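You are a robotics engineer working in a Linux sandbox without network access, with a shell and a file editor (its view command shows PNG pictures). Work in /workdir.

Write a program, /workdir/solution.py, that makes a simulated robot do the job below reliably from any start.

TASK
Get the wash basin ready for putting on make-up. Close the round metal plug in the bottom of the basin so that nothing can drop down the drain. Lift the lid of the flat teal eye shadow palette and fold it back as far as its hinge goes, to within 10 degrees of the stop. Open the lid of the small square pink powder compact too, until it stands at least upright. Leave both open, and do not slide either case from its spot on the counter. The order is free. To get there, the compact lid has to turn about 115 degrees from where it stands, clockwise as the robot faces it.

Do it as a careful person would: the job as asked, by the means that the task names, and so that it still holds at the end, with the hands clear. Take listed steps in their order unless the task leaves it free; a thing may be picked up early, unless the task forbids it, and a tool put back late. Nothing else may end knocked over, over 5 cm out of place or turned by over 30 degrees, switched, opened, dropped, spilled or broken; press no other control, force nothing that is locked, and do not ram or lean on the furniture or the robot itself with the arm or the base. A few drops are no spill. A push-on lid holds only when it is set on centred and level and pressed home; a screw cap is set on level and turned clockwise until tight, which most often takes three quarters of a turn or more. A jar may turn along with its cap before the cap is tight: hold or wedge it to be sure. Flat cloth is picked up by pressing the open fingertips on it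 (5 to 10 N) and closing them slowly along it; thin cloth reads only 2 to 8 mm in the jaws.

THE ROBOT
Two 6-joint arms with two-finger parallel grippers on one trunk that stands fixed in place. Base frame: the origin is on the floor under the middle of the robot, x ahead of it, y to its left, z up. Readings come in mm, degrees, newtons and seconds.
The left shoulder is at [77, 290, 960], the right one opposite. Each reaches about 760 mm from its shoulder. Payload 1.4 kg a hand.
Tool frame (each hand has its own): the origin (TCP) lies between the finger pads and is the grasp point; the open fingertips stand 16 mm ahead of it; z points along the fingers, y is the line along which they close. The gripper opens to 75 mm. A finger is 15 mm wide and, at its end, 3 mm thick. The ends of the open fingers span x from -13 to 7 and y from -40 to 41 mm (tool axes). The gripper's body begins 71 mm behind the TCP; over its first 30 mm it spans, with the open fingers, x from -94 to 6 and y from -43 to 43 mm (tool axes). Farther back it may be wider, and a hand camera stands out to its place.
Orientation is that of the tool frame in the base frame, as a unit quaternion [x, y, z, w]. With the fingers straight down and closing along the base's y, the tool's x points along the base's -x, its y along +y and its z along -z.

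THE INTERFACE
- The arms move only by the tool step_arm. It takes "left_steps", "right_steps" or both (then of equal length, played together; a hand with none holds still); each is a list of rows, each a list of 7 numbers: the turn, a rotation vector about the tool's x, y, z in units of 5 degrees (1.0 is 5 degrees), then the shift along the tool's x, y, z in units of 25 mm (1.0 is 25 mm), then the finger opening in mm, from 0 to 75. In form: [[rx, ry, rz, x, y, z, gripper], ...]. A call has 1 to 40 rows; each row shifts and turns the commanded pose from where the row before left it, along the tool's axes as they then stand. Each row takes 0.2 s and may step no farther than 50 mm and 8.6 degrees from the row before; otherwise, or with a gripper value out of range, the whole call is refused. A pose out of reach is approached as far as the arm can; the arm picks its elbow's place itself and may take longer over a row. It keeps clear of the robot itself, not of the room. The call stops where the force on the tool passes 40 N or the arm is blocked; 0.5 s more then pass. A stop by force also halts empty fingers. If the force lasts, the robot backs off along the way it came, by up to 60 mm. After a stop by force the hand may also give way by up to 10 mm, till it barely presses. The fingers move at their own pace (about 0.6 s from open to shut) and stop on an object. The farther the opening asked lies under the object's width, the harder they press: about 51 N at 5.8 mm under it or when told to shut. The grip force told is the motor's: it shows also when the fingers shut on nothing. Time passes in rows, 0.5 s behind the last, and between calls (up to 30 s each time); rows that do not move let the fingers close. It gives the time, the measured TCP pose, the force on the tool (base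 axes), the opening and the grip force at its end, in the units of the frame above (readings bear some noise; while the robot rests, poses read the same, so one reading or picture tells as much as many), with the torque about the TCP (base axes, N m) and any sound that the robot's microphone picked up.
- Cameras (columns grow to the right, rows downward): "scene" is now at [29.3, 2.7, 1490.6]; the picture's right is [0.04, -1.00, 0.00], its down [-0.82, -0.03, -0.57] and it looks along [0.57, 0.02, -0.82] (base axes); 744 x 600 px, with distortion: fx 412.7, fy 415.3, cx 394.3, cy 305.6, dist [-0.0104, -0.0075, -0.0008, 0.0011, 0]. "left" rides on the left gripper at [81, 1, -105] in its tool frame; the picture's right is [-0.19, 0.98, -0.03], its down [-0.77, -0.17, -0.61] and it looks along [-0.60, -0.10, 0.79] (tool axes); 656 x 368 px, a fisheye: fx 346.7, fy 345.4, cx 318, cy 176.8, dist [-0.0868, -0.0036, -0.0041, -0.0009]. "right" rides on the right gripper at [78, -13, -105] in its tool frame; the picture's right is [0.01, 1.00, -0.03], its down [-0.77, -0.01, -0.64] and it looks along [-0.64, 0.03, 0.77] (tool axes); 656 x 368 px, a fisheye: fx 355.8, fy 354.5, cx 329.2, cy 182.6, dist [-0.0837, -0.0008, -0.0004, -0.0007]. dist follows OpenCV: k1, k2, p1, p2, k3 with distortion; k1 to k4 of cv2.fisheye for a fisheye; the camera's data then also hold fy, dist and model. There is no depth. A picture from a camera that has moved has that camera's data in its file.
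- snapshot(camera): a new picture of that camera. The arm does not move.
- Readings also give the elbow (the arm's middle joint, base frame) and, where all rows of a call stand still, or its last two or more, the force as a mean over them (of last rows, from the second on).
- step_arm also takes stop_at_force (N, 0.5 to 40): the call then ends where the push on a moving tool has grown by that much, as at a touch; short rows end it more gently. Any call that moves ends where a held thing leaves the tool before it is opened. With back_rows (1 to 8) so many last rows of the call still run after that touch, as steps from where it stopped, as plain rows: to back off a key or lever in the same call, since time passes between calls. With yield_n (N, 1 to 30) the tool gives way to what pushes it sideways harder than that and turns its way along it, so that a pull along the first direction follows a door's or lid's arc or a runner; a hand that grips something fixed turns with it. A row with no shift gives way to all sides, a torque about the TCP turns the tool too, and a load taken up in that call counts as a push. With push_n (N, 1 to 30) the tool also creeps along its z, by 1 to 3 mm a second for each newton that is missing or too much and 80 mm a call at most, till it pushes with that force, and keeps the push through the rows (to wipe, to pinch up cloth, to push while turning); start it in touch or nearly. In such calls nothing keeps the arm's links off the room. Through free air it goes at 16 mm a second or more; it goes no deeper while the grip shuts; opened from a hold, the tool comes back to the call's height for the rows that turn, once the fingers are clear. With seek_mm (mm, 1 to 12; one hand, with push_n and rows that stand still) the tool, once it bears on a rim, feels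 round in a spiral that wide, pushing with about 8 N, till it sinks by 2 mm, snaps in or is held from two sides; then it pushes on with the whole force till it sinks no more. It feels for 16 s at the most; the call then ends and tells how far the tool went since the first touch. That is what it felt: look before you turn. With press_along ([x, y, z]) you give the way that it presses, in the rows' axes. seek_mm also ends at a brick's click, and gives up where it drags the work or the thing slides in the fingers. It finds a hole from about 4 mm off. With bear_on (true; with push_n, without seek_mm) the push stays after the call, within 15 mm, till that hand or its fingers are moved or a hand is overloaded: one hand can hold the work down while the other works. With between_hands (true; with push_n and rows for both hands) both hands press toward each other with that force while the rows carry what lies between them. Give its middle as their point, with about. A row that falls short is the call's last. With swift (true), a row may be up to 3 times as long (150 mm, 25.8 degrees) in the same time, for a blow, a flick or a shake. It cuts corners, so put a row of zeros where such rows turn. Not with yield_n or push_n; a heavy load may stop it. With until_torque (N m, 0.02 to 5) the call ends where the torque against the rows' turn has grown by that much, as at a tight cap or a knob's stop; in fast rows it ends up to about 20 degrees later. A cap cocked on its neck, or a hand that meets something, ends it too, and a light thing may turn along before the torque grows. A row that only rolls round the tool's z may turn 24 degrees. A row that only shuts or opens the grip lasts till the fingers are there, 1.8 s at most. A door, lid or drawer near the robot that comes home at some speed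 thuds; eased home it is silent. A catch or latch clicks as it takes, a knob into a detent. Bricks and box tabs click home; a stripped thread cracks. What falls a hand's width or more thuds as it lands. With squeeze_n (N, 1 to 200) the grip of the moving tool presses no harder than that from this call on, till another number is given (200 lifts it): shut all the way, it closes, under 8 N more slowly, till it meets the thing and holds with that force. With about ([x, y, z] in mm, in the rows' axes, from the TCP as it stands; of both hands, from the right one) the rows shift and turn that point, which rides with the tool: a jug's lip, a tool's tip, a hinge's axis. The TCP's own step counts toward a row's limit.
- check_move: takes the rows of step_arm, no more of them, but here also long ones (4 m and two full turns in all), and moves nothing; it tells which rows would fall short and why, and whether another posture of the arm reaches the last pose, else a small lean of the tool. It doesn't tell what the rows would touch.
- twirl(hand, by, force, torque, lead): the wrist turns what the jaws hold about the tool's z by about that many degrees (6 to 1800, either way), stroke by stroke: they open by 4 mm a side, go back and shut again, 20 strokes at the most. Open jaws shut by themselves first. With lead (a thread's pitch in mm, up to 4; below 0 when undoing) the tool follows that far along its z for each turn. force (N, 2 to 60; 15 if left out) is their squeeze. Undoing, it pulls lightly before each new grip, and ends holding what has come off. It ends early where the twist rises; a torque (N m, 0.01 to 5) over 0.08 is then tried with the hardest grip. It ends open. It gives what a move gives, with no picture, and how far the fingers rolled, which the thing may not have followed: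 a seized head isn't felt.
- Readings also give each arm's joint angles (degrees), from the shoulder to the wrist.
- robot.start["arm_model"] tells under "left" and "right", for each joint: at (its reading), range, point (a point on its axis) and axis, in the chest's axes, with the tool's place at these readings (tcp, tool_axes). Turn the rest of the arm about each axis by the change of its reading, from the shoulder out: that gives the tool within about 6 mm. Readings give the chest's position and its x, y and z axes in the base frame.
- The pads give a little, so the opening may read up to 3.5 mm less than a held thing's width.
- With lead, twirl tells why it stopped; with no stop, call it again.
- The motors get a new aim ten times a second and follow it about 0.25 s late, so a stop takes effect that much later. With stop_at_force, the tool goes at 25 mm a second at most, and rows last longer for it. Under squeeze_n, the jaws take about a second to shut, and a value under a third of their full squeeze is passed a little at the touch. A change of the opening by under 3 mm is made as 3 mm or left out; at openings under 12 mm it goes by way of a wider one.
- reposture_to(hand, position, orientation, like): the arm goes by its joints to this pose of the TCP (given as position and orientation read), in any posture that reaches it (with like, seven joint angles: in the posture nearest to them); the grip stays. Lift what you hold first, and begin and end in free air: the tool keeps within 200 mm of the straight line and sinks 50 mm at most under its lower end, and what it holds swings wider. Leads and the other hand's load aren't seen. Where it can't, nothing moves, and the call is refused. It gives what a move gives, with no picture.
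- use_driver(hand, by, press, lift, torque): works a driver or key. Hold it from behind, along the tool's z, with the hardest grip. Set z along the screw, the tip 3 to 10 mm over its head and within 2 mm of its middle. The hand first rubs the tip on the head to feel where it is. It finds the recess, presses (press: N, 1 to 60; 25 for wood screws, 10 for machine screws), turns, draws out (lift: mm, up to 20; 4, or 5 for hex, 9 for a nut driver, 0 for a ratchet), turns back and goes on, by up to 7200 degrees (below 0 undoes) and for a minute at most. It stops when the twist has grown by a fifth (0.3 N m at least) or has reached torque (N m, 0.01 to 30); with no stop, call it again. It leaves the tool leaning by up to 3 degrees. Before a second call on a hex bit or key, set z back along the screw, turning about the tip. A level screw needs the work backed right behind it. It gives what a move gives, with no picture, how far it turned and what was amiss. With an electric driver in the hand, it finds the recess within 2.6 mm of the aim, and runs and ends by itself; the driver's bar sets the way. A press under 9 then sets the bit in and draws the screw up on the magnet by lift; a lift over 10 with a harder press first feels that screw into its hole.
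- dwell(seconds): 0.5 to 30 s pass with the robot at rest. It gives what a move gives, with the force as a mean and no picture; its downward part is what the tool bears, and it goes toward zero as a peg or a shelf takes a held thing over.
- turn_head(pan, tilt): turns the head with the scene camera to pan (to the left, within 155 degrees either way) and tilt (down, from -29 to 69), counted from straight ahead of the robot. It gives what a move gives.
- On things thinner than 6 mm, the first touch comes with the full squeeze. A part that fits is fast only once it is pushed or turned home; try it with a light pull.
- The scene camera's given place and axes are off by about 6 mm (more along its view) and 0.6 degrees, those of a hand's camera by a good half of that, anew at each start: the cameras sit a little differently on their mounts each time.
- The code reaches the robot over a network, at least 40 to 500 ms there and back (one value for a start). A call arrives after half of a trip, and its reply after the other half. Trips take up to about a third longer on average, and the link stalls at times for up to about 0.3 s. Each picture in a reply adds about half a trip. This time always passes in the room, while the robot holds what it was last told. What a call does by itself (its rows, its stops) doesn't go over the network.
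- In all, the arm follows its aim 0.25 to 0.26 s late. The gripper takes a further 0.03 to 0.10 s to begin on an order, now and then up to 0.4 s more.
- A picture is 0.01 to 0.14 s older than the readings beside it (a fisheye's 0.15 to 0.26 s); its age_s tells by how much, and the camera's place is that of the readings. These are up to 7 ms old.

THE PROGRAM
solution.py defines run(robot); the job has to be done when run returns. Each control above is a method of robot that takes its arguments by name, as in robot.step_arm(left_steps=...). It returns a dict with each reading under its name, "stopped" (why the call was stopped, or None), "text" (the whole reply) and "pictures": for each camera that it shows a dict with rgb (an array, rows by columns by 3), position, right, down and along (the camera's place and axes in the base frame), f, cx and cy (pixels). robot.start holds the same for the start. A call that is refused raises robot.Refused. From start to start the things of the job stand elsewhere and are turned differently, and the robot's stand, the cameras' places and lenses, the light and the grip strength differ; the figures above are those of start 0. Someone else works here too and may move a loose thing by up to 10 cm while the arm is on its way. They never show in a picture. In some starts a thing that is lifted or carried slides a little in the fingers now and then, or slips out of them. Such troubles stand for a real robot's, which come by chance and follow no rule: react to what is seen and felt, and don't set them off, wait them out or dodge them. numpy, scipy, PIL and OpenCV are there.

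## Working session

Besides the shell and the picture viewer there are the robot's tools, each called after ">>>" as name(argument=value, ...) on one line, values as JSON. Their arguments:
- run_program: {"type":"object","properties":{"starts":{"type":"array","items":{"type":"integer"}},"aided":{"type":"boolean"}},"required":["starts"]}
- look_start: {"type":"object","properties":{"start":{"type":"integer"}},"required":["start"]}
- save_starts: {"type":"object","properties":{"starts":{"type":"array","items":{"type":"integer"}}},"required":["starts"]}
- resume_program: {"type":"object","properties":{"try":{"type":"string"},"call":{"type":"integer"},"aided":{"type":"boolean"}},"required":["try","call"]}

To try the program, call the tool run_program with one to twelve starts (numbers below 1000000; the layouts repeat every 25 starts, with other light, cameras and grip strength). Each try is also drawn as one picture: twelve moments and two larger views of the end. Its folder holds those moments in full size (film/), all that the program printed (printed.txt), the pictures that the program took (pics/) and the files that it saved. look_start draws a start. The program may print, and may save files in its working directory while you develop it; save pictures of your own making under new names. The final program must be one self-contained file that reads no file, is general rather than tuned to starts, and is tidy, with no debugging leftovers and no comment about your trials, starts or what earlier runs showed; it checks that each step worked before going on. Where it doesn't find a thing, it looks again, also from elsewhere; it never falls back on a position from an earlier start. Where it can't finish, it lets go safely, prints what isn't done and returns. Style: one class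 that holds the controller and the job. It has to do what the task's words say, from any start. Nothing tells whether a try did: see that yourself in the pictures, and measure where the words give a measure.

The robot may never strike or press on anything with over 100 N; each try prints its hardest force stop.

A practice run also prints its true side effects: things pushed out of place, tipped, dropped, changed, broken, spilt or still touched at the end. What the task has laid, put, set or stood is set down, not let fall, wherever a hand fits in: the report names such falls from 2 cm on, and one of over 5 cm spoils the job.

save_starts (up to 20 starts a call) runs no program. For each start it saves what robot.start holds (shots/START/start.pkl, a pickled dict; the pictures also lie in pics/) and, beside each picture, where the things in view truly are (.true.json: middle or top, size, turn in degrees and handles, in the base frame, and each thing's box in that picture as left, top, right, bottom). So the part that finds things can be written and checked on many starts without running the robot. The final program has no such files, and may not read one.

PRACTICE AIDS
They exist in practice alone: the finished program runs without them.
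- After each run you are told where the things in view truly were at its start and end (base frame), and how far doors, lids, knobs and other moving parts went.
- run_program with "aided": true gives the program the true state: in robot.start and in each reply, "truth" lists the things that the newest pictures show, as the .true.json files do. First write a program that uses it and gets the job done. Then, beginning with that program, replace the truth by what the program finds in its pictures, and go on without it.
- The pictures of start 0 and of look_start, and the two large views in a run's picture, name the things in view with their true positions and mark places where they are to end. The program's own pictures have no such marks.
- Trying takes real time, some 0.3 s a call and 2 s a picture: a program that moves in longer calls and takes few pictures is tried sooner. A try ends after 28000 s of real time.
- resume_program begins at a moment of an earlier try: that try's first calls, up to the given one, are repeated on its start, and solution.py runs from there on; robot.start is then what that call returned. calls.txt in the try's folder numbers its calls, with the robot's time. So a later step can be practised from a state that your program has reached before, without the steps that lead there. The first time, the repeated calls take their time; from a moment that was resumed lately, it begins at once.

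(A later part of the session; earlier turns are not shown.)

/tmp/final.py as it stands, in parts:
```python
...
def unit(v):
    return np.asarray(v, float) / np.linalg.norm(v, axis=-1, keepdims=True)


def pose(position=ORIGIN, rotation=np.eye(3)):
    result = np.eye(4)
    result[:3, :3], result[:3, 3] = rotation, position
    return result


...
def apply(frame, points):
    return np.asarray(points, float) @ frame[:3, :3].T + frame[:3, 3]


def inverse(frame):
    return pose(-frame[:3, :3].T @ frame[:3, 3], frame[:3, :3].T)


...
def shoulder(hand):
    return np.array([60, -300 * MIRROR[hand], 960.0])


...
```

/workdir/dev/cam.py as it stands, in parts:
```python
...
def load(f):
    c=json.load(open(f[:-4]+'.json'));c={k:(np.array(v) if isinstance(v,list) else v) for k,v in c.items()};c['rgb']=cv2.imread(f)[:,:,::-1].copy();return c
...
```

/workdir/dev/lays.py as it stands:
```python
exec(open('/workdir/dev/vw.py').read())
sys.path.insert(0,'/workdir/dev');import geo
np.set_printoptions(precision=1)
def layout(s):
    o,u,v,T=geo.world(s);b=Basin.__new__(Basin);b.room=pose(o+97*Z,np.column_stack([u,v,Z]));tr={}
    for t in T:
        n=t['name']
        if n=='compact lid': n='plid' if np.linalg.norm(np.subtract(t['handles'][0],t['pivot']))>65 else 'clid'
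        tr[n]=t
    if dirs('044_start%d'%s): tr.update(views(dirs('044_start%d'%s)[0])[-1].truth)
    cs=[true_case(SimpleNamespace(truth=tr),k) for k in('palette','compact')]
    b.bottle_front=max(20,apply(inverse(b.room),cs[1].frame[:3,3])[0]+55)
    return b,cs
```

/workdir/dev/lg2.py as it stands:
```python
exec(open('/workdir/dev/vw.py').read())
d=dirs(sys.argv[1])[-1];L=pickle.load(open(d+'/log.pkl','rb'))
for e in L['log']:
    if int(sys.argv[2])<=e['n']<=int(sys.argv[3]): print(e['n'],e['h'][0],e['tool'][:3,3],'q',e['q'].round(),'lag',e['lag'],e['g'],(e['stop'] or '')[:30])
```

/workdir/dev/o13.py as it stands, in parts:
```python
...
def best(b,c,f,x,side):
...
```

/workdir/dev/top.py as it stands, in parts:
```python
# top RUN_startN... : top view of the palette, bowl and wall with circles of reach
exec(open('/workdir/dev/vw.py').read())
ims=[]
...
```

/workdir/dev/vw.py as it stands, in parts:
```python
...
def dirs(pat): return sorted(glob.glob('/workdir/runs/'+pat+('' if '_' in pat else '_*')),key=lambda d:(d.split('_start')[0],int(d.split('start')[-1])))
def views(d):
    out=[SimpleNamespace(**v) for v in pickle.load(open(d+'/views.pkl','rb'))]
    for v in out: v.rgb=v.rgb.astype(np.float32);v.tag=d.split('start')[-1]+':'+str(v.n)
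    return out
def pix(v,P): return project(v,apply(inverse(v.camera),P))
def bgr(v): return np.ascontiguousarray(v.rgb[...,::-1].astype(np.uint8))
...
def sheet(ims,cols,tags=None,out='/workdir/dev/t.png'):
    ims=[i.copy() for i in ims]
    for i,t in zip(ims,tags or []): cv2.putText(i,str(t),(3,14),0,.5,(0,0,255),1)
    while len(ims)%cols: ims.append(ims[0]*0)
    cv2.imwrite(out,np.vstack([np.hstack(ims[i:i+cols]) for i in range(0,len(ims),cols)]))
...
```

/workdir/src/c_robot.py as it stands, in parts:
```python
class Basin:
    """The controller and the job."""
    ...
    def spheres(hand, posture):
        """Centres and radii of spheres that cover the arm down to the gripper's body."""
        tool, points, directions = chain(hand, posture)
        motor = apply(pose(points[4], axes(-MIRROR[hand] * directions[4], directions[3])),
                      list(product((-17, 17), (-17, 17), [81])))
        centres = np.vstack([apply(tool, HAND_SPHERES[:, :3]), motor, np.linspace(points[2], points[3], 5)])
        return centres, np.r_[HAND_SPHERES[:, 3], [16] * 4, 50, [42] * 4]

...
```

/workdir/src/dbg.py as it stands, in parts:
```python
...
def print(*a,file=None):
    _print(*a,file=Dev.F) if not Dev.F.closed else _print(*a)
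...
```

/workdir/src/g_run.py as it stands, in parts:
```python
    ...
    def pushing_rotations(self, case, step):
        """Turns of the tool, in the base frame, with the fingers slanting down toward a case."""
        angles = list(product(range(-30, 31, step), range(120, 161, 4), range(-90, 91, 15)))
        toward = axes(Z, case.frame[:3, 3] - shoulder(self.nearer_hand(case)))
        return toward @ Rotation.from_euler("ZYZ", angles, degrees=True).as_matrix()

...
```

>>> run_program(starts=[118,43,105,49,103,111,116,123], aided=true)

```text
start 118: the program ran to its end; ended at 309 s after 190 calls; force stops 0; side effects: none; picture: runs/103_start118/film.png
truly, at the start (base frame, mm): basin stopper middle [552.0, -23.0, 710.0], slid to 14.0 (shut 0.0, open 14.0); compact lid middle [758.0, 135.0, 825.0], turned to -0.0 degrees (shut 0.0, open 115.0); compact lid middle [314.0, -96.0, 822.0], turned to -0.0 degrees (shut 0.0, open 115.0); soap pump middle [468.0, -222.0, 982.0], slid to -0.0 (shut 0.0, open 12.0); powder compact middle [315.0, -96.0, 813.0], turned -102.0 degrees; soap bottle middle [462.0, -226.0, 885.0], turned -173.0 degrees; bath soap box middle [507.0, -298.0, 1065.0], turned -137.0 degrees; small rubber duck middle [549.0, -244.0, 1068.0], turned -167.0 degrees; cold basin tap middle [595.0, -191.0, 856.0], turned to 0.0 degrees (shut 0.0, open 120.0); toothbrush middle [596.0, -243.0, 1140.0], turned -47.0 degrees; tip-out tray middle [444.0, 152.0, 674.0], turned to -0.0 degrees (shut 0.0, open 40.0); drain lift rod middle [647.0, -166.0, 879.0], slid to -0.0 (shut 0.0, open 20.0); hot basin tap middle [676.0, -117.0, 856.0], turned to 0.0 degrees (shut 0.0, open 120.0); sprayer trigger middle [232.0,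 -425.0, 694.0], turned to -0.0 degrees (shut 0.0, open 9.0); bidet sprayer middle [263.0, -444.0, 674.0], turned 133.0 degrees
truly, at the end (base frame, mm): basin stopper middle [552.0, -23.0, 710.0], slid to 14.0 (shut 0.0, open 14.0); compact lid middle [722.0, 131.0, 853.0], turned to 113.8 degrees (shut 0.0, open 115.0); compact lid middle [314.0, -96.0, 822.0], turned to -0.0 degrees (shut 0.0, open 115.0); toothbrush middle [596.0, -243.0, 1140.0], turned -47.0 degrees; bath soap box middle [507.0, -298.0, 1065.0], turned -137.0 degrees; small rubber duck middle [549.0, -244.0, 1068.0], turned -167.0 degrees; soap pump middle [468.0, -222.0, 982.0], slid to -0.0 (shut 0.0, open 12.0); bathroom light switch middle [611.0, 400.0, 1212.0], turned to 50.0 degrees (shut 0.0, open 50.0); fan switch middle [646.0, 362.0, 1203.0], turned to -0.0 degrees (shut 0.0, open 50.0); right mirror door middle [469.0, -273.0, 1738.0], slid to 0.0 (shut 0.0, open 225.0)
truly, parts that move: basin stopper slides from 0 (shut) to 14 (open) mm: 14 at the start, 14 to 14 on the way, 14 at the end; compact lid turns from 0 (shut) to 115 (open) degrees: -0 at the start, -0 to -0 on the way, -0 at the end; compact lid turns from 0 (shut) to 115 (open) degrees: -0 at the start, -0 to -0 on the way, -0 at the end; soap pump slides from 0 (shut) to 12 (open) mm: -0 at the start, -0 to -0 on the way, -0 at the end; cold basin tap turns from 0 (shut) to 120 (open) degrees: 0 at the start, 0 to 0 on the way, 0 at the end; tip-out tray turns from 0 (shut) to 40 (open) degrees: -0 at the start, -0 to -0 on the way, -0 at the end; drain lift rod slides from 0 (shut) to 20 (open) mm: -0 at the start, -0 to -0 on the way, -0 at the end; hot basin tap turns from 0 (shut) to 120 (open) degrees: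 0 at the start, 0 to 0 on the way, 0 at the end

start 43: the program ran to its end; ended at 310 s after 179 calls; force stops 0; side effects: none; picture: runs/103_start43/film.png
truly, at the start (base frame, mm): basin stopper middle [552.0, -23.0, 710.0], slid to 14.0 (shut 0.0, open 14.0); compact lid middle [758.0, 135.0, 825.0], turned to -0.0 degrees (shut 0.0, open 115.0); compact lid middle [314.0, -96.0, 822.0], turned to -0.0 degrees (shut 0.0, open 115.0); soap pump middle [468.0, -222.0, 982.0], slid to -0.0 (shut 0.0, open 12.0); powder compact middle [315.0, -96.0, 813.0], turned -102.0 degrees; soap bottle middle [462.0, -226.0, 885.0], turned -173.0 degrees; bath soap box middle [507.0, -298.0, 1065.0], turned -137.0 degrees; small rubber duck middle [549.0, -244.0, 1068.0], turned -167.0 degrees; cold basin tap middle [595.0, -191.0, 856.0], turned to 0.0 degrees (shut 0.0, open 120.0); toothbrush middle [596.0, -243.0, 1140.0], turned -47.0 degrees; tip-out tray middle [444.0, 152.0, 674.0], turned to -0.0 degrees (shut 0.0, open 40.0); hot basin tap middle [676.0, -117.0, 856.0], turned to 0.0 degrees (shut 0.0, open 120.0); sprayer trigger middle [232.0, -425.0, 694.0], turned to -0.0 degrees (shut 0.0, open 9.0); bidet sprayer middle [263.0, -444.0, 674.0], turned 133.0 degrees
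truly, at the end (base frame, mm): basin stopper middle [552.0, -23.0, 710.0], slid to 14.0 (shut 0.0, open 14.0); compact lid middle [713.0, 127.0, 855.0], turned to 115.0 degrees (shut 0.0, open 115.0); compact lid middle [314.0, -96.0, 822.0], turned to -0.0 degrees (shut 0.0, open 115.0); toothbrush middle [596.0, -243.0, 1140.0], turned -47.0 degrees; bath soap box middle [507.0, -298.0, 1065.0], turned -137.0 degrees; small rubber duck middle [549.0, -244.0, 1068.0], turned -167.0 degrees; bathroom light switch middle [611.0, 400.0, 1212.0], turned to 50.0 degrees (shut 0.0, open 50.0); soap pump middle [468.0, -222.0, 982.0], slid to -0.0 (shut 0.0, open 12.0); fan switch middle [646.0, 362.0, 1203.0], turned to -0.0 degrees (shut 0.0, open 50.0); right mirror door middle [469.0, -273.0, 1738.0], slid to 0.0 (shut 0.0, open 225.0)
truly, parts that move: basin stopper slides from 0 (shut) to 14 (open) mm: 14 at the start, 14 to 14 on the way, 14 at the end; compact lid turns from 0 (shut) to 115 (open) degrees: -0 at the start, -0 to -0 on the way, -0 at the end; compact lid turns from 0 (shut) to 115 (open) degrees: -0 at the start, -0 to -0 on the way, -0 at the end; soap pump slides from 0 (shut) to 12 (open) mm: -0 at the start, -0 to -0 on the way, -0 at the end; cold basin tap turns from 0 (shut) to 120 (open) degrees: 0 at the start, 0 to 0 on the way, 0 at the end; tip-out tray turns from 0 (shut) to 40 (open) degrees: -0 at the start, -0 to -0 on the way, -0 at the end; hot basin tap turns from 0 (shut) to 120 (open) degrees: 0 at the start, 0 to 0 on the way, 0 at the end; sprayer trigger turns from 0 (shut) to 9 (open) degrees: -0 at the start, -0 to -0 on the way, -0 at the end

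start 105: the program ran to its end; ended at 386 s after 197 calls; force stops 0; side effects: none; picture: runs/103_start105/film.png
truly, at the start (base frame, mm): basin stopper middle [613.0, -42.0, 701.0], slid to 14.0 (shut 0.0, open 14.0); compact lid middle [751.0, 192.0, 816.0], turned to -0.0 degrees (shut 0.0, open 115.0); compact lid middle [317.0, -76.0, 814.0], turned to -0.0 degrees (shut 0.0, open 115.0); powder compact middle [318.0, -75.0, 805.0], turned -54.0 degrees; soap pump middle [585.0, -295.0, 973.0], slid to -0.0 (shut 0.0, open 12.0); soap bottle middle [579.0, -300.0, 876.0], turned -169.0 degrees; bath soap box middle [588.0, -319.0, 1056.0], turned -133.0 degrees; small rubber duck middle [626.0, -263.0, 1059.0], turned -163.0 degrees; tip-out tray middle [492.0, 125.0, 666.0], turned to -0.0 degrees (shut 0.0, open 40.0); cold basin tap middle [668.0, -207.0, 847.0], turned to 0.0 degrees (shut 0.0, open 120.0); toothbrush middle [673.0, -258.0, 1131.0], turned -43.0 degrees; drain lift rod middle [718.0, -178.0, 870.0], slid to -0.0 (shut 0.0, open 20.0)
truly, at the end (base frame, mm): basin stopper middle [613.0, -42.0, 701.0], slid to 14.0 (shut 0.0, open 14.0); compact lid middle [811.0, 156.0, 843.0], turned to 115.0 degrees (shut 0.0, open 115.0); compact lid middle [317.0, -76.0, 814.0], turned to -0.0 degrees (shut 0.0, open 115.0); bathroom light switch middle [640.0, 385.0, 1204.0], turned to 50.0 degrees (shut 0.0, open 50.0); toothbrush middle [673.0, -258.0, 1131.0], turned -43.0 degrees; fan switch middle [678.0, 349.0, 1194.0], turned to -0.0 degrees (shut 0.0, open 50.0); bath soap box middle [588.0, -319.0, 1056.0], turned -133.0 degrees; small rubber duck middle [626.0, -263.0, 1059.0], turned -163.0 degrees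; right mirror door middle [549.0, -297.0, 1729.0], slid to 0.0 (shut 0.0, open 225.0)
truly, parts that move: basin stopper slides from 0 (shut) to 14 (open) mm: 14 at the start, 14 to 14 on the way, 14 at the end; compact lid turns from 0 (shut) to 115 (open) degrees: -0 at the start, -0 to -0 on the way, -0 at the end; compact lid turns from 0 (shut) to 115 (open) degrees: -0 at the start, -0 to -0 on the way, -0 at the end; soap pump slides from 0 (shut) to 12 (open) mm: -0 at the start, -0 to -0 on the way, -0 at the end; tip-out tray turns from 0 (shut) to 40 (open) degrees: -0 at the start, -0 to -0 on the way, -0 at the end; cold basin tap turns from 0 (shut) to 120 (open) degrees: 0 at the start, 0 to 0 on the way, 0 at the end; drain lift rod slides from 0 (shut) to 20 (open) mm: -0 at the start, -0 to -0 on the way, -0 at the end; bathroom light switch turns from 0 (shut) to 50 (open) degrees: 50 at the start, 50 to 50 on the way, 50 at the end

start 49: the program ran to its end; ended at 317 s after 192 calls; force stops 0; side effects: none; picture: runs/103_start49/film.png
truly, at the start (base frame, mm): basin stopper middle [623.0, -31.0, 706.0], slid to 14.0 (shut 0.0, open 14.0); compact lid middle [766.0, 190.0, 820.0], turned to -0.0 degrees (shut 0.0, open 115.0); compact lid middle [371.0, -82.0, 819.0], turned to -0.0 degrees (shut 0.0, open 115.0); powder compact middle [371.0, -82.0, 809.0], turned 7.0 degrees; soap pump middle [565.0, -241.0, 978.0], slid to -0.0 (shut 0.0, open 12.0); soap bottle middle [563.0, -248.0, 880.0], turned -134.0 degrees; tip-out tray middle [490.0, 127.0, 670.0], turned to -0.0 degrees (shut 0.0, open 40.0); bath soap box middle [617.0, -310.0, 1060.0], turned -129.0 degrees; small rubber duck middle [650.0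, -251.0, 1064.0], turned -159.0 degrees
truly, at the end (base frame, mm): basin stopper middle [623.0, -31.0, 706.0], slid to 14.0 (shut 0.0, open 14.0); compact lid middle [722.0, 173.0, 848.0], turned to 114.7 degrees (shut 0.0, open 115.0); compact lid middle [371.0, -82.0, 819.0], turned to -0.0 degrees (shut 0.0, open 115.0); bathroom light switch middle [620.0, 396.0, 1208.0], turned to 50.0 degrees (shut 0.0, open 50.0); fan switch middle [661.0, 363.0, 1199.0], turned to -0.0 degrees (shut 0.0, open 50.0); toothbrush middle [697.0, -243.0, 1135.0], turned -39.0 degrees; bath soap box middle [617.0, -310.0, 1060.0], turned -129.0 degrees; small rubber duck middle [650.0, -251.0, 1064.0], turned -159.0 degrees; soap pump middle [565.0, -241.0, 978.0], slid to -0.0 (shut 0.0, open 12.0)
truly, parts that move: basin stopper slides from 0 (shut) to 14 (open) mm: 14 at the start, 14 to 14 on the way, 14 at the end; compact lid turns from 0 (shut) to 115 (open) degrees: -0 at the start, -0 to -0 on the way, -0 at the end; compact lid turns from 0 (shut) to 115 (open) degrees: -0 at the start, -0 to -0 on the way, -0 at the end; soap pump slides from 0 (shut) to 12 (open) mm: -0 at the start, -0 to -0 on the way, -0 at the end; tip-out tray turns from 0 (shut) to 40 (open) degrees: -0 at the start, -0 to -0 on the way, -0 at the end; fan switch turns from 0 (shut) to 50 (open) degrees: -0 at the start, -0 to -0 on the way, -0 at the end; bathroom light switch turns from 0 (shut) to 50 (open) degrees: 50 at the start, 50 to 50 on the way, 50 at the end; hot basin tap turns from 0 (shut) to 120 (open) degrees: 0 at the start, 0 to 0 on the way, 0 at the end

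start 103: the program ran to its end; ended at 481 s after 268 calls; force stops 0; side effects: none; picture: runs/103_start103/film.png
truly, at the start (base frame, mm): basin stopper middle [691.0, -33.0, 695.0], slid to 14.0 (shut 0.0, open 14.0); compact lid middle [635.0, 243.0, 810.0], turned to -0.0 degrees (shut 0.0, open 115.0); compact lid middle [493.0, -217.0, 809.0], turned to -0.0 degrees (shut 0.0, open 115.0); bathroom light switch middle [436.0, 309.0, 1198.0], turned to 50.0 degrees (shut 0.0, open 50.0); fan switch middle [488.0, 307.0, 1188.0], turned to -0.0 degrees (shut 0.0, open 50.0); powder compact middle [494.0, -217.0, 799.0], turned -104.0 degrees; tip-out tray middle [491.0, 15.0, 660.0], turned to -0.0 degrees (shut 0.0, open 40.0)
truly, at the end (base frame, mm): basin stopper middle [691.0, -33.0, 695.0], slid to 14.0 (shut 0.0, open 14.0); compact lid middle [691.0, 244.0, 837.0], turned to 115.0 degrees (shut 0.0, open 115.0); compact lid middle [493.0, -217.0, 809.0], turned to -0.0 degrees (shut 0.0, open 115.0); bathroom light switch middle [436.0, 309.0, 1198.0], turned to 50.0 degrees (shut 0.0, open 50.0); fan switch middle [488.0, 307.0, 1188.0], turned to -0.0 degrees (shut 0.0, open 50.0)
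truly, parts that move: basin stopper slides from 0 (shut) to 14 (open) mm: 14 at the start, 14 to 14 on the way, 14 at the end; compact lid turns from 0 (shut) to 115 (open) degrees: -0 at the start, -0 to -0 on the way, -0 at the end; compact lid turns from 0 (shut) to 115 (open) degrees: -0 at the start, -0 to -0 on the way, -0 at the end; bathroom light switch turns from 0 (shut) to 50 (open) degrees: 50 at the start, 50 to 50 on the way, 50 at the end; fan switch turns from 0 (shut) to 50 (open) degrees: -0 at the start, -0 to -0 on the way, -0 at the end; tip-out tray turns from 0 (shut) to 40 (open) degrees: -0 at the start, -0 to -0 on the way, -0 at the end; hot basin tap turns from 0 (shut) to 120 (open) degrees: 0 at the start, 0 to 0 on the way, 0 at the end; drain lift rod slides from 0 (shut) to 20 (open) mm: -0 at the start, -0 to -0 on the way, -0 at the end

start 111: the program ran to its end; ended at 361 s after 201 calls; force stops 0; side effects: none; picture: runs/103_start111/film.png
truly, at the start (base frame, mm): basin stopper middle [495.0, 409.0, 706.0], slid to 14.0 (shut 0.0, open 14.0); compact lid middle [454.0, 684.0, 819.0], turned to -0.0 degrees (shut 0.0, open 115.0); compact lid middle [473.0, 177.0, 818.0], turned to -0.0 degrees (shut 0.0, open 115.0); powder compact middle [473.0, 176.0, 809.0], turned 108.0 degrees; tip-out tray middle [291.0, 438.0, 670.0], turned to -0.0 degrees (shut 0.0, open 40.0); soap pump middle [631.0, 218.0, 978.0], slid to -0.0 (shut 0.0, open 12.0); hot basin tap middle [646.0, 444.0, 852.0], turned to 0.0 degrees (shut 0.0, open 120.0); cold basin tap middle [652.0, 334.0, 852.0], turned to 0.0 degrees (shut 0.0, open 120.0); eye shadow palette middle [454.0, 684.0, 810.0], turned 161.0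 degrees; drain lift rod middle [666.0, 390.0, 875.0], slid to -0.0 (shut 0.0, open 20.0); small rubber duck middle [663.0, 265.0, 1064.0], turned -117.0 degrees; soap bottle middle [632.0, 211.0, 880.0], turned -118.0 degrees; fan switch middle [260.0, 728.0, 1199.0], turned to -0.0 degrees (shut 0.0, open 50.0); bathroom light switch middle [208.0, 725.0, 1208.0], turned to 50.0 degrees (shut 0.0, open 50.0); toothbrush middle [692.0, 302.0, 1135.0], turned 3.0 degrees; bath soap box middle [677.0, 198.0, 1060.0], turned -87.0 degrees
truly, at the end (base frame, mm): basin stopper middle [495.0, 409.0, 706.0], slid to 14.0 (shut 0.0, open 14.0); compact lid middle [435.0, 640.0, 846.0], turned to 115.0 degrees (shut 0.0, open 115.0); compact lid middle [473.0, 177.0, 818.0], turned to -0.0 degrees (shut 0.0, open 115.0); toothbrush middle [692.0, 302.0, 1135.0], turned 3.0 degrees; small rubber duck middle [663.0, 265.0, 1064.0], turned -117.0 degrees
truly, parts that move: basin stopper slides from 0 (shut) to 14 (open) mm: 14 at the start, 14 to 14 on the way, 14 at the end; compact lid turns from 0 (shut) to 115 (open) degrees: -0 at the start, -0 to -0 on the way, -0 at the end; compact lid turns from 0 (shut) to 115 (open) degrees: -0 at the start, -0 to -0 on the way, -0 at the end; tip-out tray turns from 0 (shut) to 40 (open) degrees: -0 at the start, -0 to -0 on the way, -0 at the end; soap pump slides from 0 (shut) to 12 (open) mm: -0 at the start, -0 to -0 on the way, -0 at the end; hot basin tap turns from 0 (shut) to 120 (open) degrees: 0 at the start, 0 to 0 on the way, 0 at the end; cold basin tap turns from 0 (shut) to 120 (open) degrees: 0 at the start, 0 to 0 on the way, 0 at the end; drain lift rod slides from 0 (shut) to 20 (open) mm: -0 at the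 start, -0 to -0 on the way, -0 at the end

start 116: the program ran to its end; ended at 348 s after 218 calls; force stops 0; side effects: none; picture: runs/103_start116/film.png
truly, at the start (base frame, mm): basin stopper middle [576.0, -60.0, 710.0], slid to 14.0 (shut 0.0, open 14.0); compact lid middle [758.0, 151.0, 823.0], turned to -0.0 degrees (shut 0.0, open 115.0); compact lid middle [348.0, -150.0, 822.0], turned to -0.0 degrees (shut 0.0, open 115.0); powder compact middle [348.0, -149.0, 813.0], turned -12.0 degrees; soap pump middle [550.0, -286.0, 981.0], slid to -0.0 (shut 0.0, open 12.0); soap bottle middle [543.0, -287.0, 884.0], turned 152.0 degrees; bath soap box middle [540.0, -336.0, 1064.0], turned -135.0 degrees; small rubber duck middle [580.0, -281.0, 1067.0], turned -165.0 degrees; cold basin tap middle [625.0, -227.0, 856.0], turned to 0.0 degrees (shut 0.0, open 120.0); toothbrush middle [628.0, -278.0, 1139.0], turned -45.0 degrees; tip-out tray middle [461.0, 111.0, 674.0], turned to -0.0 degrees (shut 0.0, open 40.0); sprayer trigger middle [271.0, -473.0, 694.0], turned to -0.0 degrees (shut 0.0, open 9.0); hot basin tap middle [703.0, -149.0, 856.0], turned to 0.0 degrees (shut 0.0, open 120.0)
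truly, at the end (base frame, mm): basin stopper middle [576.0, -60.0, 710.0], slid to 14.0 (shut 0.0, open 14.0); compact lid middle [730.0, 106.0, 850.0], turned to 115.0 degrees (shut 0.0, open 115.0); compact lid middle [348.0, -150.0, 822.0], turned to -0.0 degrees (shut 0.0, open 115.0); bathroom light switch middle [619.0, 365.0, 1212.0], turned to 50.0 degrees (shut 0.0, open 50.0); fan switch middle [656.0, 328.0, 1202.0], turned to -0.0 degrees (shut 0.0, open 50.0); toothbrush middle [628.0, -278.0, 1139.0], turned -45.0 degrees; bath soap box middle [540.0, -336.0, 1064.0], turned -135.0 degrees; right mirror door middle [502.0, -313.0, 1737.0], slid to 0.0 (shut 0.0, open 225.0); small rubber duck middle [580.0, -281.0, 1067.0], turned -165.0 degrees
truly, parts that move: basin stopper slides from 0 (shut) to 14 (open) mm: 14 at the start, 14 to 14 on the way, 14 at the end; compact lid turns from 0 (shut) to 115 (open) degrees: -0 at the start, -0 to -0 on the way, -0 at the end; compact lid turns from 0 (shut) to 115 (open) degrees: -0 at the start, -0 to -0 on the way, -0 at the end; soap pump slides from 0 (shut) to 12 (open) mm: -0 at the start, -0 to -0 on the way, -0 at the end; cold basin tap turns from 0 (shut) to 120 (open) degrees: 0 at the start, 0 to 0 on the way, 0 at the end; tip-out tray turns from 0 (shut) to 40 (open) degrees: -0 at the start, -0 to -0 on the way, -0 at the end; sprayer trigger turns from 0 (shut) to 9 (open) degrees: -0 at the start, -0 to -0 on the way, -0 at the end; hot basin tap turns from 0 (shut) to 120 (open) degrees: 0 at the start, 0 to 0 on the way, 0 at the end

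start 123: the program ran to its end; ended at 641 s after 339 calls; force stops 0; side effects: palette was pushed out of place; picture: runs/103_start123/film.png
truly, at the start (base frame, mm): basin stopper middle [700.0, 42.0, 709.0], slid to 14.0 (shut 0.0, open 14.0); compact lid middle [638.0, 289.0, 824.0], turned to -0.0 degrees (shut 0.0, open 115.0); compact lid middle [705.0, -204.0, 821.0], turned to -0.0 degrees (shut 0.0, open 115.0); bathroom light switch middle [456.0, 392.0, 1211.0], turned to 50.0 degrees (shut 0.0, open 50.0); tip-out tray middle [501.0, 97.0, 673.0], turned to -0.0 degrees (shut 0.0, open 40.0); fan switch middle [508.0, 388.0, 1201.0], turned to -0.0 degrees (shut 0.0, open 50.0); eye shadow palette middle [638.0, 289.0, 814.0], turned -72.0 degrees; powder compact middle [705.0, -204.0, 812.0], turned -18.0 degrees
truly, at the end (base frame, mm): basin stopper middle [700.0, 42.0, 709.0], slid to 14.0 (shut 0.0, open 14.0); compact lid middle [595.0, 237.0, 825.0], turned to -0.0 degrees (shut 0.0, open 115.0); compact lid middle [705.0, -204.0, 821.0], turned to -0.0 degrees (shut 0.0, open 115.0); bathroom light switch middle [456.0, 392.0, 1211.0], turned to 50.0 degrees (shut 0.0, open 50.0); fan switch middle [508.0, 388.0, 1201.0], turned to -0.0 degrees (shut 0.0, open 50.0)
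truly, parts that move: basin stopper slides from 0 (shut) to 14 (open) mm: 14 at the start, 14 to 14 on the way, 14 at the end; compact lid turns from 0 (shut) to 115 (open) degrees: -0 at the start, -0 to -0 on the way, -0 at the end; compact lid turns from 0 (shut) to 115 (open) degrees: -0 at the start, -0 to -0 on the way, -0 at the end; bathroom light switch turns from 0 (shut) to 50 (open) degrees: 50 at the start, 50 to 50 on the way, 50 at the end; tip-out tray turns from 0 (shut) to 40 (open) degrees: -0 at the start, -0 to -0 on the way, -0 at the end; fan switch turns from 0 (shut) to 50 (open) degrees: -0 at the start, -0 to -0 on the way, -0 at the end; compact lid turns from 0 (shut) to 115 (open) degrees: -0 at the start, -0 to -0 on the way, -0 at the end; hot basin tap turns from 0 (shut) to 120 (open) degrees: 0 at the start, 0 to 0 on the way, 0 at the end
```

```bash
cd /workdir && dev/tr 103
```

```text
== runs/103_start103 268 481.1 s step_arm
ROOM [-14.1  15.1   8. ] -0.1
19 TEXT the left forearm leant on something, up to 12 N
19 TEXT stopped in row 30 (left hand): the arm was blocked; the commanded pose is now the measured one
20 TEXT the left forearm leant on something, up to 7 N
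22 TEXT the left forearm leant on something, up to 8 N
AT [0. 0.] 0.0 true -0 off [0. 0. 0.] yaw 0
  PLAN 64 cost 119 [-20.  36.] to [17.  0.] 11.0
AT [0. 0.] 0.0 true -0 off [0. 0. 0.] yaw 0
  PLAN -44 cost 43 [-36. -36.] to [-14.  -4.] -15.0
AT [-12.   1.] -8.0 true -0 off [-13.   2.   1.] yaw -7
  PLAN -34.0 cost 48 [20. 36.] to [5. 4.] -20.0
AT [14. -1.] -23.0 true -0 off [13.  0.  1.] yaw -23
  PLAN -19.0 cost 10 [-36. -35.] to [-5.  2.] -42.0
SETTING (np.float64(-26.581325027929424), 15, 1) 53 -22
DOWN palette 53
SEEN palette lid 54 [1. 2.] -0.0 true 54 off [ 0. -1.  0.] yaw -1
SPREAD
  WAY [ 0.  -2.8 16.8] [ 34.2 -60.4 -72. ] [  0.  -56.7  47.6] score 6
SEEN palette lid 114 [3. 0.] -5.0 true 115 off [ 3. -2.  0.] yaw -6
== runs/103_start105 197 386.0 s step_arm
ROOM [ 3.9 19.   2. ] 0.5
39 TEXT stopped in row 3 (left hand): the force on the tool changed by as much as was asked; the commanded pose now lies on the row's line, as far along as th
SETTING (0, 10, -1) 45 -58
DOWN palette 45
SEEN palette lid 46 [ 13. -11.] -1.0 true 45 off [ -3. -27.   0.] yaw -1
SPREAD
  WAY [ 0.  13.2 44. ] [ 17.4 -83.  -53. ] None score -132
SEEN palette lid 117 [ 22. -13.] 2.0 true 115 off [  6. -30.   0.] yaw 1
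Trying again: palette, as it stands off its spot.
SEEN palette lid 117 [ 22. -13.] 2.0 true 115 off [  6. -30.   0.] yaw 1
Trying again: palette, as it stands off its spot.
SEEN palette lid 117 [ 22. -13.] 2.0 true 115 off [  6. -30.   0.] yaw 1
Not done: palette, as it stands off its spot.
== runs/103_start111 201 360.9 s step_arm
ROOM [10.6 13.  -3. ] 0.1
AT [0. 0.] 0.0 true -0 off [0. 0. 0.] yaw 0
  PLAN 44 cost 43 [-19.  35.] to [-10. -21.] 15.0
AT [0. 0.] 0.0 true -0 off [0. 0. 0.] yaw 0
  PLAN -59 cost 37 [52. 35.] to [-14. -21.] -29.0
AT [-17. -20.] -24.0 true -0 off [-16. -20.   0.] yaw -23
  PLAN -34.0 cost 25 [-52. -35.] to [ 7. -6.] -58.0
SETTING (0, 0, -1) 119 25
DOWN palette 119
SEEN palette lid 117 [-2.  7.] 3.0 true 115 off [-2.  4. -1.] yaw 1
== runs/103_start116 218 347.5 s step_arm
ROOM [ 9.2 -1.1 -7. ] -0.1
AT [0. 0.] 0.0 true -0 off [0. 0. 0.] yaw 0
  PLAN 14 cost 39 [-53.  36.] to [ -6. -10.] 14.0
AT [-0. -1.] 4.0 true -0 off [-1. -1.  2.] yaw 4
  PLAN 14.0 cost 59 [-36.  36.] to [-10. -11.] 18.0
SETTING (0, 55, -1) 119 20
DOWN palette 119
SEEN palette lid 117 [6. 1.] 3.0 true 115 off [ 5. -3. -1.] yaw 0
== runs/103_start118 190 309.3 s step_arm
ROOM [-4.2 -3.6 -7. ] 0.0
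51 TEXT stopped in row 5 (left hand): the force on the tool changed by as much as was asked; the commanded pose now lies on the row's line, as far along as th
SETTING (0, 0, -1) 130 -3
DOWN palette 130
SEEN palette lid 117 [18. -1.] 9.0 true 114 off [19. -1. -3.] yaw 6
== runs/103_start123 339 641.3 s step_arm
ROOM [-17.8  -0.1  -6. ] 0.1
38 TEXT stopped in row 3 (left hand): the force on the tool changed by as much as was asked; the commanded pose now lies on the row's line, as far along as th
SETTING (0, 10, 1) 53 -14
Trying again, as the right fingers don't get round the palette.
Trying again, as the lid doesn't stand as expected.
Trying again, as the lid doesn't stand as expected.
Trying again, as the right fingers don't get round the palette.
Trying again, as the lid doesn't stand as expected.
DOWN palette 0
Trying again: palette, as the lid doesn't stand as expected.
Not done: palette, as the palette is too wide for the jaws and tips under them.
== runs/103_start43 179 310.2 s step_arm
ROOM [-0.7  0.5 -7. ] -0.5
SETTING (0, 0, -1) 130 -3
DOWN palette 130
SEEN palette lid 111 [ 10. -13.] -1.0 true 115 off [ 10. -13.   0.] yaw -1
== runs/103_start49 192 317.3 s step_arm
ROOM [ -0.2 -13.9  -3. ] -0.1
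SETTING (0, 35, -1) 119 17
Trying again, as the right camera has lost the palette.
Trying again, as the right camera has lost the palette.
DOWN palette 119
SEEN palette lid 117 [ 5. -4.] -2.0 true 115 off [ 6. -4.  0.] yaw -1
```

```bash
cd /workdir && dev/tr 103_start123 all | cut -c1-110 | sed -n '12,48p;88,125p'; python dev/lg2.py 103_start103 17 24; grep -h "leant" runs/09[2-4]*/track.txt | head
```

```text
37 l sup 0.95 k1.069 L0 [-58.3  25.5  11.1] y [  9 -13  55] 42.0 -0.0
38 TEXT stopped in row 3 (left hand): the force on the tool changed by as much as was asked; the commanded pos
43 l sup 0.77 k1.069 L0 [-57.9  32.   10. ] y [ 1  0 57] 18.9 -0.0
MARK up45 45 80.5
SETTING (0, 10, 1) 53 -14
47 l sup 0.76 k1.069 L0 [-58.2  33.2  10.2] y [ 1  0 57] 18.8 -0.0
50 l sup 0.86 k1.069 L0 [-58.5  35.8  11.2] y [-1  0 57] 18.8 -0.0
TAKE palette right [18.   0.1  5.9] [-55.9   0.   82.9] score -0.0
52 r sup 0.85 k1.069 L0 [ 87.8 -20.  -56.8] y [ 2 57 -7] 75.0 -0.0
54 r sup 0.82 k1.069 L0 [ 75.5 -11.7 -47. ] y [  0  56 -12] 75.0 -0.0
56 r sup 0.90 k1.069 L0 [ 45.   -8.1 -32.9] y [  0  56 -11] 75.0 -0.0
59 r sup 0.88 k1.069 L0 [ 19.3  -6.7 -21.3] y [  0  56 -11] 75.0 -0.0
63 r sup 0.71 k1.069 L0 [17.5 -6.1 -2.4] y [  0  56 -11] 75.0 -0.0
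67 r sup 0.79 k1.069 L0 [19.8 -1.8 -0.5] y [ -1  56 -11] 75.0 -0.0
71 r sup 0.81 k1.069 L0 [15.7 -0.8 -1.5] y [ 1 57 -5] 75.0 -0.0
75 r sup 0.80 k1.069 L0 [15.8 -0.5 -3. ] y [ 0 57 -3] 75.0 -0.0
79 r sup 0.82 k1.069 L0 [15.9 -0.3 -4.2] y [ 0 57 -1] 75.0 -0.0
83 r sup 0.80 k1.069 L0 [16.1  3.9 -3.6] y [ 0 57  2] 75.0 -0.0
87 r sup 0.79 k1.069 L0 [16.5  4.2 -3.7] y [ 0 57  2] 75.0 -0.0
89 r sup 0.78 k1.069 L0 [16.8  4.3 -3. ] y [ 0 57  3] 75.0 -0.0
93 r sup 0.79 k1.069 L0 [16.5  4.2 -3.8] y [ 0 57  2] 75.0 -0.0
95 r sup 0.78 k1.069 L0 [16.5  4.2 -3.4] y [ 0 57  2] 75.0 -0.0
99 r sup 0.82 k1.069 L0 [ 17.7   0.7 -13.5] y [  0  56 -13] 74.8 -0.0
103 r sup 0.59 k1.069 L0 [ 19.5 -13.1   5. ] y [  0  56 -14] 75.0 -0.0
107 r sup 0.58 k1.069 L0 [ 19.9 -13.3   1.6] y [  1  56 -12] 75.0 -0.0
111 r sup 0.80 k1.069 L0 [16.  -1.7 -0.2] y [  0  56 -11] 75.0 -0.0
115 r sup 0.81 k1.069 L0 [14.4 -0.8 -1.4] y [ 0 57 -5] 75.0 -0.0
119 r sup 0.82 k1.069 L0 [14.3 -0.6 -2.7] y [-1 57 -3] 75.0 -0.0
123 r sup 0.82 k1.069 L0 [14.5 -0.5 -3.8] y [-1 57 -1] 75.0 -0.0
127 r sup 0.79 k1.069 L0 [14.4  4.2 -3.6] y [ 0 57  2] 75.0 -0.0
131 r sup 0.79 k1.069 L0 [14.7  4.2 -3.5] y [ 0 57  2] 75.0 -0.0
133 r sup 0.78 k1.069 L0 [14.7  4.3 -3. ] y [ 0 57  3] 75.0 -0.0
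137 r sup 0.78 k1.069 L0 [14.5  4.2 -3.7] y [ 0 57  2] 75.0 -0.0
139 r sup 0.78 k1.069 L0 [14.9  4.2 -3.6] y [ 0 57  2] 75.0 -0.0
143 r sup 0.79 k1.069 L0 [ 16.5   1.5 -13.9] y [  2  56 -13] 74.8 -0.0
147 r sup 0.60 k1.069 L0 [ 21.5 -11.4   6.2] y [ -1  55 -15] 75.0 -0.0
151 r sup 0.62 k1.069 L0 [ 19.6 -12.3   3.5] y [  0  56 -12] 75.0 -0.0
260 r sup 0.77 k1.069 L0 [15.9  3.2 -3.5] y [ 0 57  2] 75.0 -0.0
264 r sup 0.74 k1.069 L0 [ 17.3   1.  -13.5] y [  2  56 -13] 74.8 -0.0
268 r sup 0.61 k1.069 L0 [ 19.7 -12.1   5.9] y [  0  55 -15] 75.0 -0.0
272 r sup 0.67 k1.069 L0 [ 18.4 -12.    3.7] y [  0  56 -11] 75.0 -0.0
Trying again, as the right fingers don't get round the palette.
275 l sup 0.83 k1.069 L0 [-57.8  37.1  11. ] y [ 1  1 57] 18.9 -0.0
278 l sup 0.87 k1.069 L0 [-58.1  37.2  11. ] y [ 1  1 57] 18.8 -0.0
TAKE palette right [18.   0.1  5.9] [-55.9   0.   82.9] score 12.0
280 r sup 0.50 k1.069 L86 [111.2  40.2  21.7] y [-4  7 57] 75.0 -0.0
Trying again, as the lid doesn't stand as expected.
282 l sup 0.35 k1.069 L85 [-58.3 -29.9  86. ] y [-1 57 -5] 18.8 -0.0
285 l sup 0.29 k1.069 L86 [-58.1 -30.3  85.3] y [-1 57 -4] 18.8 -0.0
TAKE palette right [-18.    0.1   5.9] [55.9  0.  82.9] score 34.0
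287 r sup 0.93 k1.069 L0 [  -3.1 -128.1  -21.8] y [-2  5 57] 75.0 -0.0
MARK down289 289 537.1
291 l sup 0.81 k1.069 L0 [-58.8  36.5  10.7] y [ 0  0 57] 18.7 -0.0
DOWN palette 0
Trying again: palette, as the lid doesn't stand as expected.
MARK palette 300 564.7
303 l sup 1.00 k1.072 L0 [-54.9  15.3  85.3] y [ 4 57 -1] 74.8 -0.0
TAKE palette left [-42.    0.   14.6] [-58.8   0.  -80.9] score 8.0
307 l sup 0.89 k1.072 L0 [-2.2 55.1 74.1] y [ -2  56 -12] 74.8 -0.0
314 l sup 1.00 k1.072 L0 [-12.5  34.   63.7] y [  1  56 -10] 74.9 -0.0
316 l sup 1.00 k1.072 L0 [-26.6  20.4  49.9] y [  0  56 -11] 74.9 -0.0
320 l sup 1.00 k1.072 L0 [-41.1   6.6  41.5] y [  0  56 -11] 74.9 -0.0
323 l sup 0.98 k1.072 L0 [-40.5   8.   21.6] y [  0  56 -11] 74.9 -0.0
327 l sup 1.00 k1.072 L0 [-41.4   2.   24.4] y [  1  56 -13] 74.9 -0.0
331 l sup 0.97 k1.072 L0 [-44.1   2.2  19.2] y [ 4 57 -8] 74.9 -0.0
335 l sup 0.93 k1.072 L0 [-40.7   0.7  20.7] y [ 1 57 -6] 74.9 -0.0
Not done: palette, as the palette is too wide for the jaws and tips under them.
19 l [626.9 170.2 886.6] q [ 11.  50.  60.  47.  99. 107.] lag [ 0.   0.  -0.1  0.1  0.   0. ] 75.0 stopped in row 30 (left hand):
20 l [625.2 171.2 878.8] q [ 11.  51.  59.  48.  99. 109.] lag [-0.4  1.9 -1.5  0.6  0.1  0.4] 75.0 
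22 l [ 356.5  178.6 1352.3] q [ 12. -31.  97.  11.  70.   0.] lag [-0.  -0.6 -0.  -0.9 -0.1 -0.4] 75.0 
24 l [553.3 255.5 875.1] q [ 13.  28. 104.   5. 105. -27.] lag [ 0.7  0.8 -0.1  0.   0.9  0.1] 75.0 
226 TEXT the left forearm leant on something, up to 10 N
227 TEXT the left forearm leant on something, up to 10 N
228 TEXT the left forearm leant on something, up to 10 N
```

View /workdir/runs/103_start123/film.png

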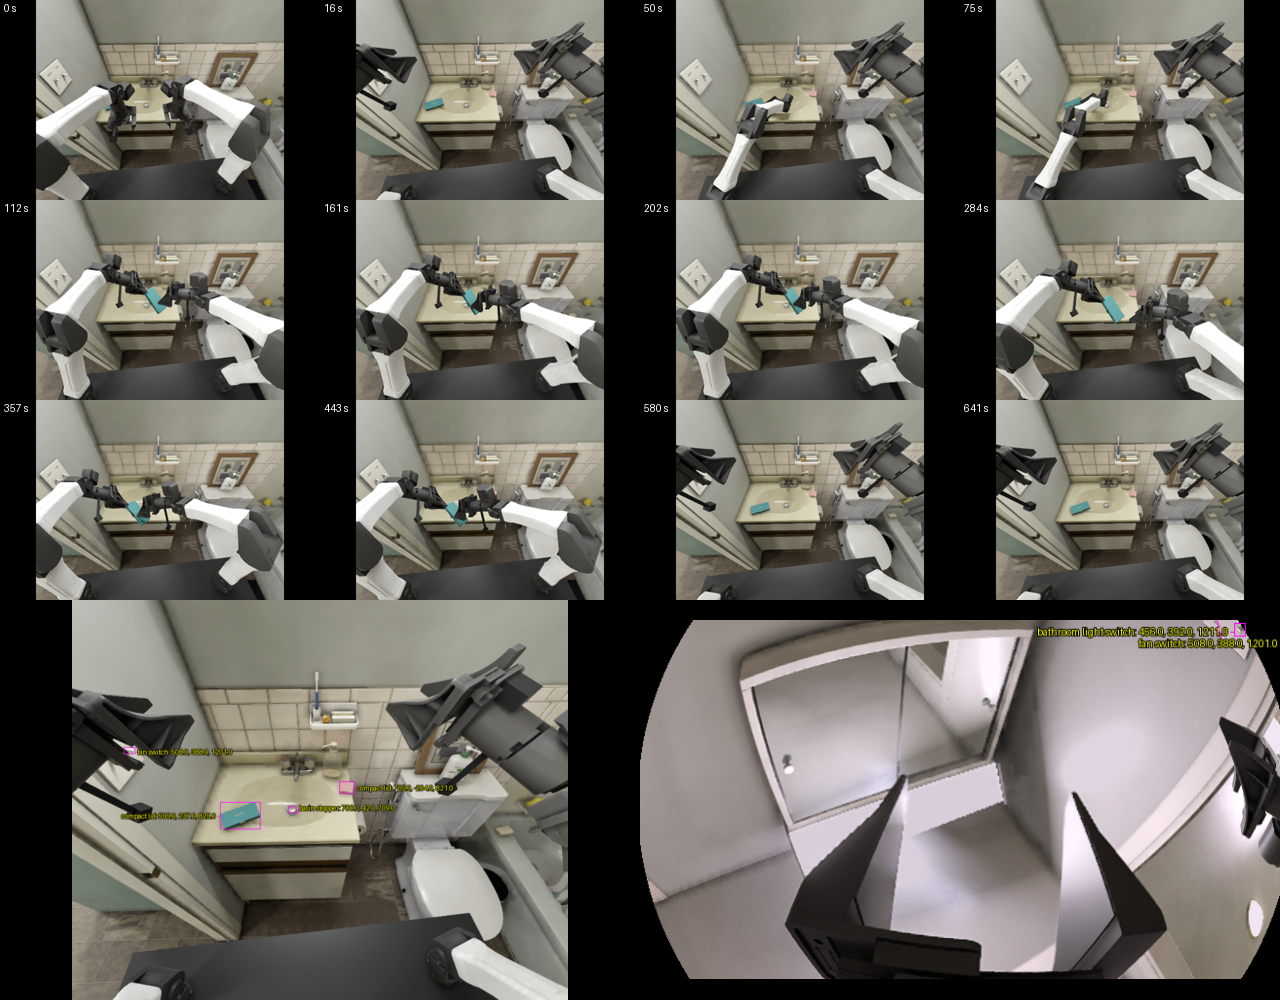

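```bash
cd /workdir && grep -l "leant" runs/0[6-9]*/track.txt runs/1*/track.txt; cat > dev/door.py <<'E'
exec(open('/workdir/dev/vw.py').read())
ims=[]
for s in sys.argv[1:]:
    v=[v for v in views(dirs(s)[0]) if v.name=='scene'][0];T=v.truth;oo=np.array(T['basin stopper']['centre'],float);w=np.array(T['tip-out tray']['axis'],float);w=unit(w*np.sign(w[1]));R=pose(oo+97*Z,np.column_stack([np.cross(w,Z),w,Z]))
    g=np.stack(np.meshgrid(np.arange(400),np.arange(600)),-1);P=np.stack([-800+2*g[...,0],346+0*g[...,0],400-2*g[...,1]],-1)
    uv=pix(v,apply(R,P.reshape(-1,3))).reshape(600,400,2).astype(np.float32);im=cv2.remap(bgr(v),uv[...,0],uv[...,1],cv2.INTER_CUBIC)
    for u in range(-700,0,100): cv2.putText(im,str(u),((u+800)//2-18,595),0,.35,(0,0,255));im[::6,(u+800)//2]=(0,0,255)
    ims.append(im);print(s,'eye',apply(inverse(R),v.camera[:3,3]).round(),'shoulder',apply(inverse(R),shoulder('left')).round())
    if s.endswith('103'): print(apply(inverse(R),Basin.spheres('left',np.array([11,50,60,47,99,107.]))[0][-5:]).round())
sheet(ims,3,sys.argv[1:])
E
python dev/door.py 103_start103 103_start123 103_start49
```

```text
runs/065_start8/track.txt
runs/092_start104/track.txt
runs/103_start103/track.txt
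103_start103 eye [-656.   -6.  707.] shoulder [-647.  301.  168.]
[[-427.  270.  338.]
 [-365.  261.  331.]
 [-303.  252.  324.]
 [-241.  243.  317.]
 [-179.  234.  310.]]
103_start123 eye [-657. -103.  693.] shoulder [-659.  206.  154.]
103_start49 eye [-474. -365.  685.] shoulder [-646.  -96.  157.]
```

View /workdir/dev/t.png

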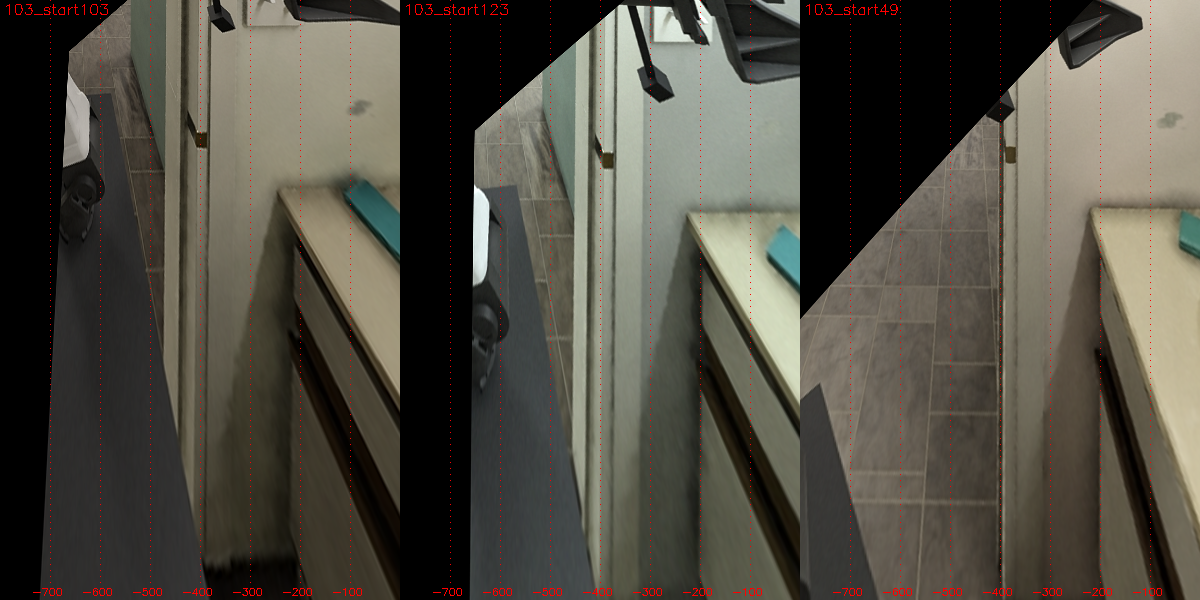

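```bash
cd /workdir && grep -B2 -A2 "leant" runs/065_start8/track.txt runs/092_start104/track.txt | cut -c1-150 | head -24; python dev/lg2.py 092_start104 224 229; cat > dev/wall.py <<'E'
exec(open('/workdir/dev/lays.py').read())
rows=[]
for d in sorted(glob.glob('runs/09[2-4]_*')+glob.glob('runs/103_*')+['runs/065_start8']):
    s=int(d.split('start')[1]);b,_=layout(s%25);L=pickle.load(open(d+'/log.pkl','rb'))['log'];best=(0,)
    for e in L:
        if e['h']=='left':
            c,r=b.spheres('left',e['q']);p=apply(inverse(b.room),c[-5:]);p=np.linspace(p[0],p[-1],20);m=(p[:,0]>-430)
            if m.any() and p[m,1].max()>best[0]: best=(p[m,1].max().round(),e['n'],p[m][p[m,1].argmax()].round(),e['q'].round())
    rows.append((best[0],d,best[1:]))
for r in sorted(rows,key=lambda r:-r[0])[:8]: print(*r)
E
python dev/wall.py
```

```text
runs/065_start8/track.txt-MARK down320 320 567.7
runs/065_start8/track.txt-322 l sup 0.71 k0.944 L112 [  8.3 -54.2  45.2] y [-3 53 22] 4.9 115.0
runs/065_start8/track.txt:323 TEXT the left forearm leant on something, up to 14 N
runs/065_start8/track.txt-323 TEXT stopped in row 6 (left hand): the arm was blocked; the commanded pose is now the measured one
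runs/065_start8/track.txt-Not done: opening the palette, as the left arm is in something's way.
--
runs/092_start104/track.txt-221 l sup 0.86 k1.080 L0 [-61.8  -0.3  23.9] y [-1 57  2] 74.8 -0.0
runs/092_start104/track.txt-225 l sup 0.88 k1.080 L0 [-63.9  -0.5  22.9] y [-1 57  4] 74.8 -0.0
runs/092_start104/track.txt:226 TEXT the left forearm leant on something, up to 10 N
runs/092_start104/track.txt:227 TEXT the left forearm leant on something, up to 10 N
runs/092_start104/track.txt:228 TEXT the left forearm leant on something, up to 10 N
runs/092_start104/track.txt-Trying again: opening the palette, as the left arm is in something's way.
runs/092_start104/track.txt-MARK palette 230 361.5
224 l [583.2 364.1 841.1] q [-18.  39. 107. -20.  43. -35.] lag [-0.7 -0.   1.   0.5  0.7  0.3] 74.8 
226 l [588.1 363.5 840.7] q [-18.  41. 103. -14.  42. -36.] lag [-0.6  0.5 -0.2  2.8  1.1  0.3] 75.0 
227 l [588.1 363.5 840.7] q [-18.  41. 103. -14.  42. -36.] lag [-0.6  0.5 -0.2  2.8  1.1  0.4] 75.0 
228 l [523.5 371.7 869.7] q [-22.  27. 115.  -6.  41. -39.] lag [-0.5 -1.3  0.6  0.9 -0.2 -0.2] 74.8 
229 l [ 353.4  177.7 1352.6] q [ 12. -32.  99.   9.  69.  -1.] lag [ 0.   0.3 -1.7  1.2  0.7  0.6] 74.8 
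291.0 runs/093_start123 (365, array([-140.,  291.,  255.]), array([ -5.,  76.,  19.,  55.,  59., -27.]))
269.0 runs/103_start103 (20, array([-426.,  269.,  335.]), array([ 11.,  51.,  59.,  48.,  99., 109.]))
263.0 runs/092_start103 (290, array([-423.,  263.,  526.]), array([12., 15., 52., 71., 61., 82.]))
256.0 runs/094_start148 (150, array([-176.,  256.,  298.]), array([ -1.,  54.,  52.,  54.,  76., 105.]))
241.0 runs/103_start123 (302, array([-161.,  241.,  309.]), array([  1.,  60.,  39.,  75.,  66., 101.]))
236.0 runs/065_start8 (323, array([-314.,  236.,  177.]), array([-10.,  53.,  83., -10.,  56.,  56.]))
229.0 runs/092_start102 (219, array([-151.,  229.,  263.]), array([-13.,  52.,  64.,  47., 103.,  43.]))
222.0 runs/092_start101 (146, array([-108.,  222.,  304.]), array([-37.,  45.,  69.,  80., 116., -40.]))
```

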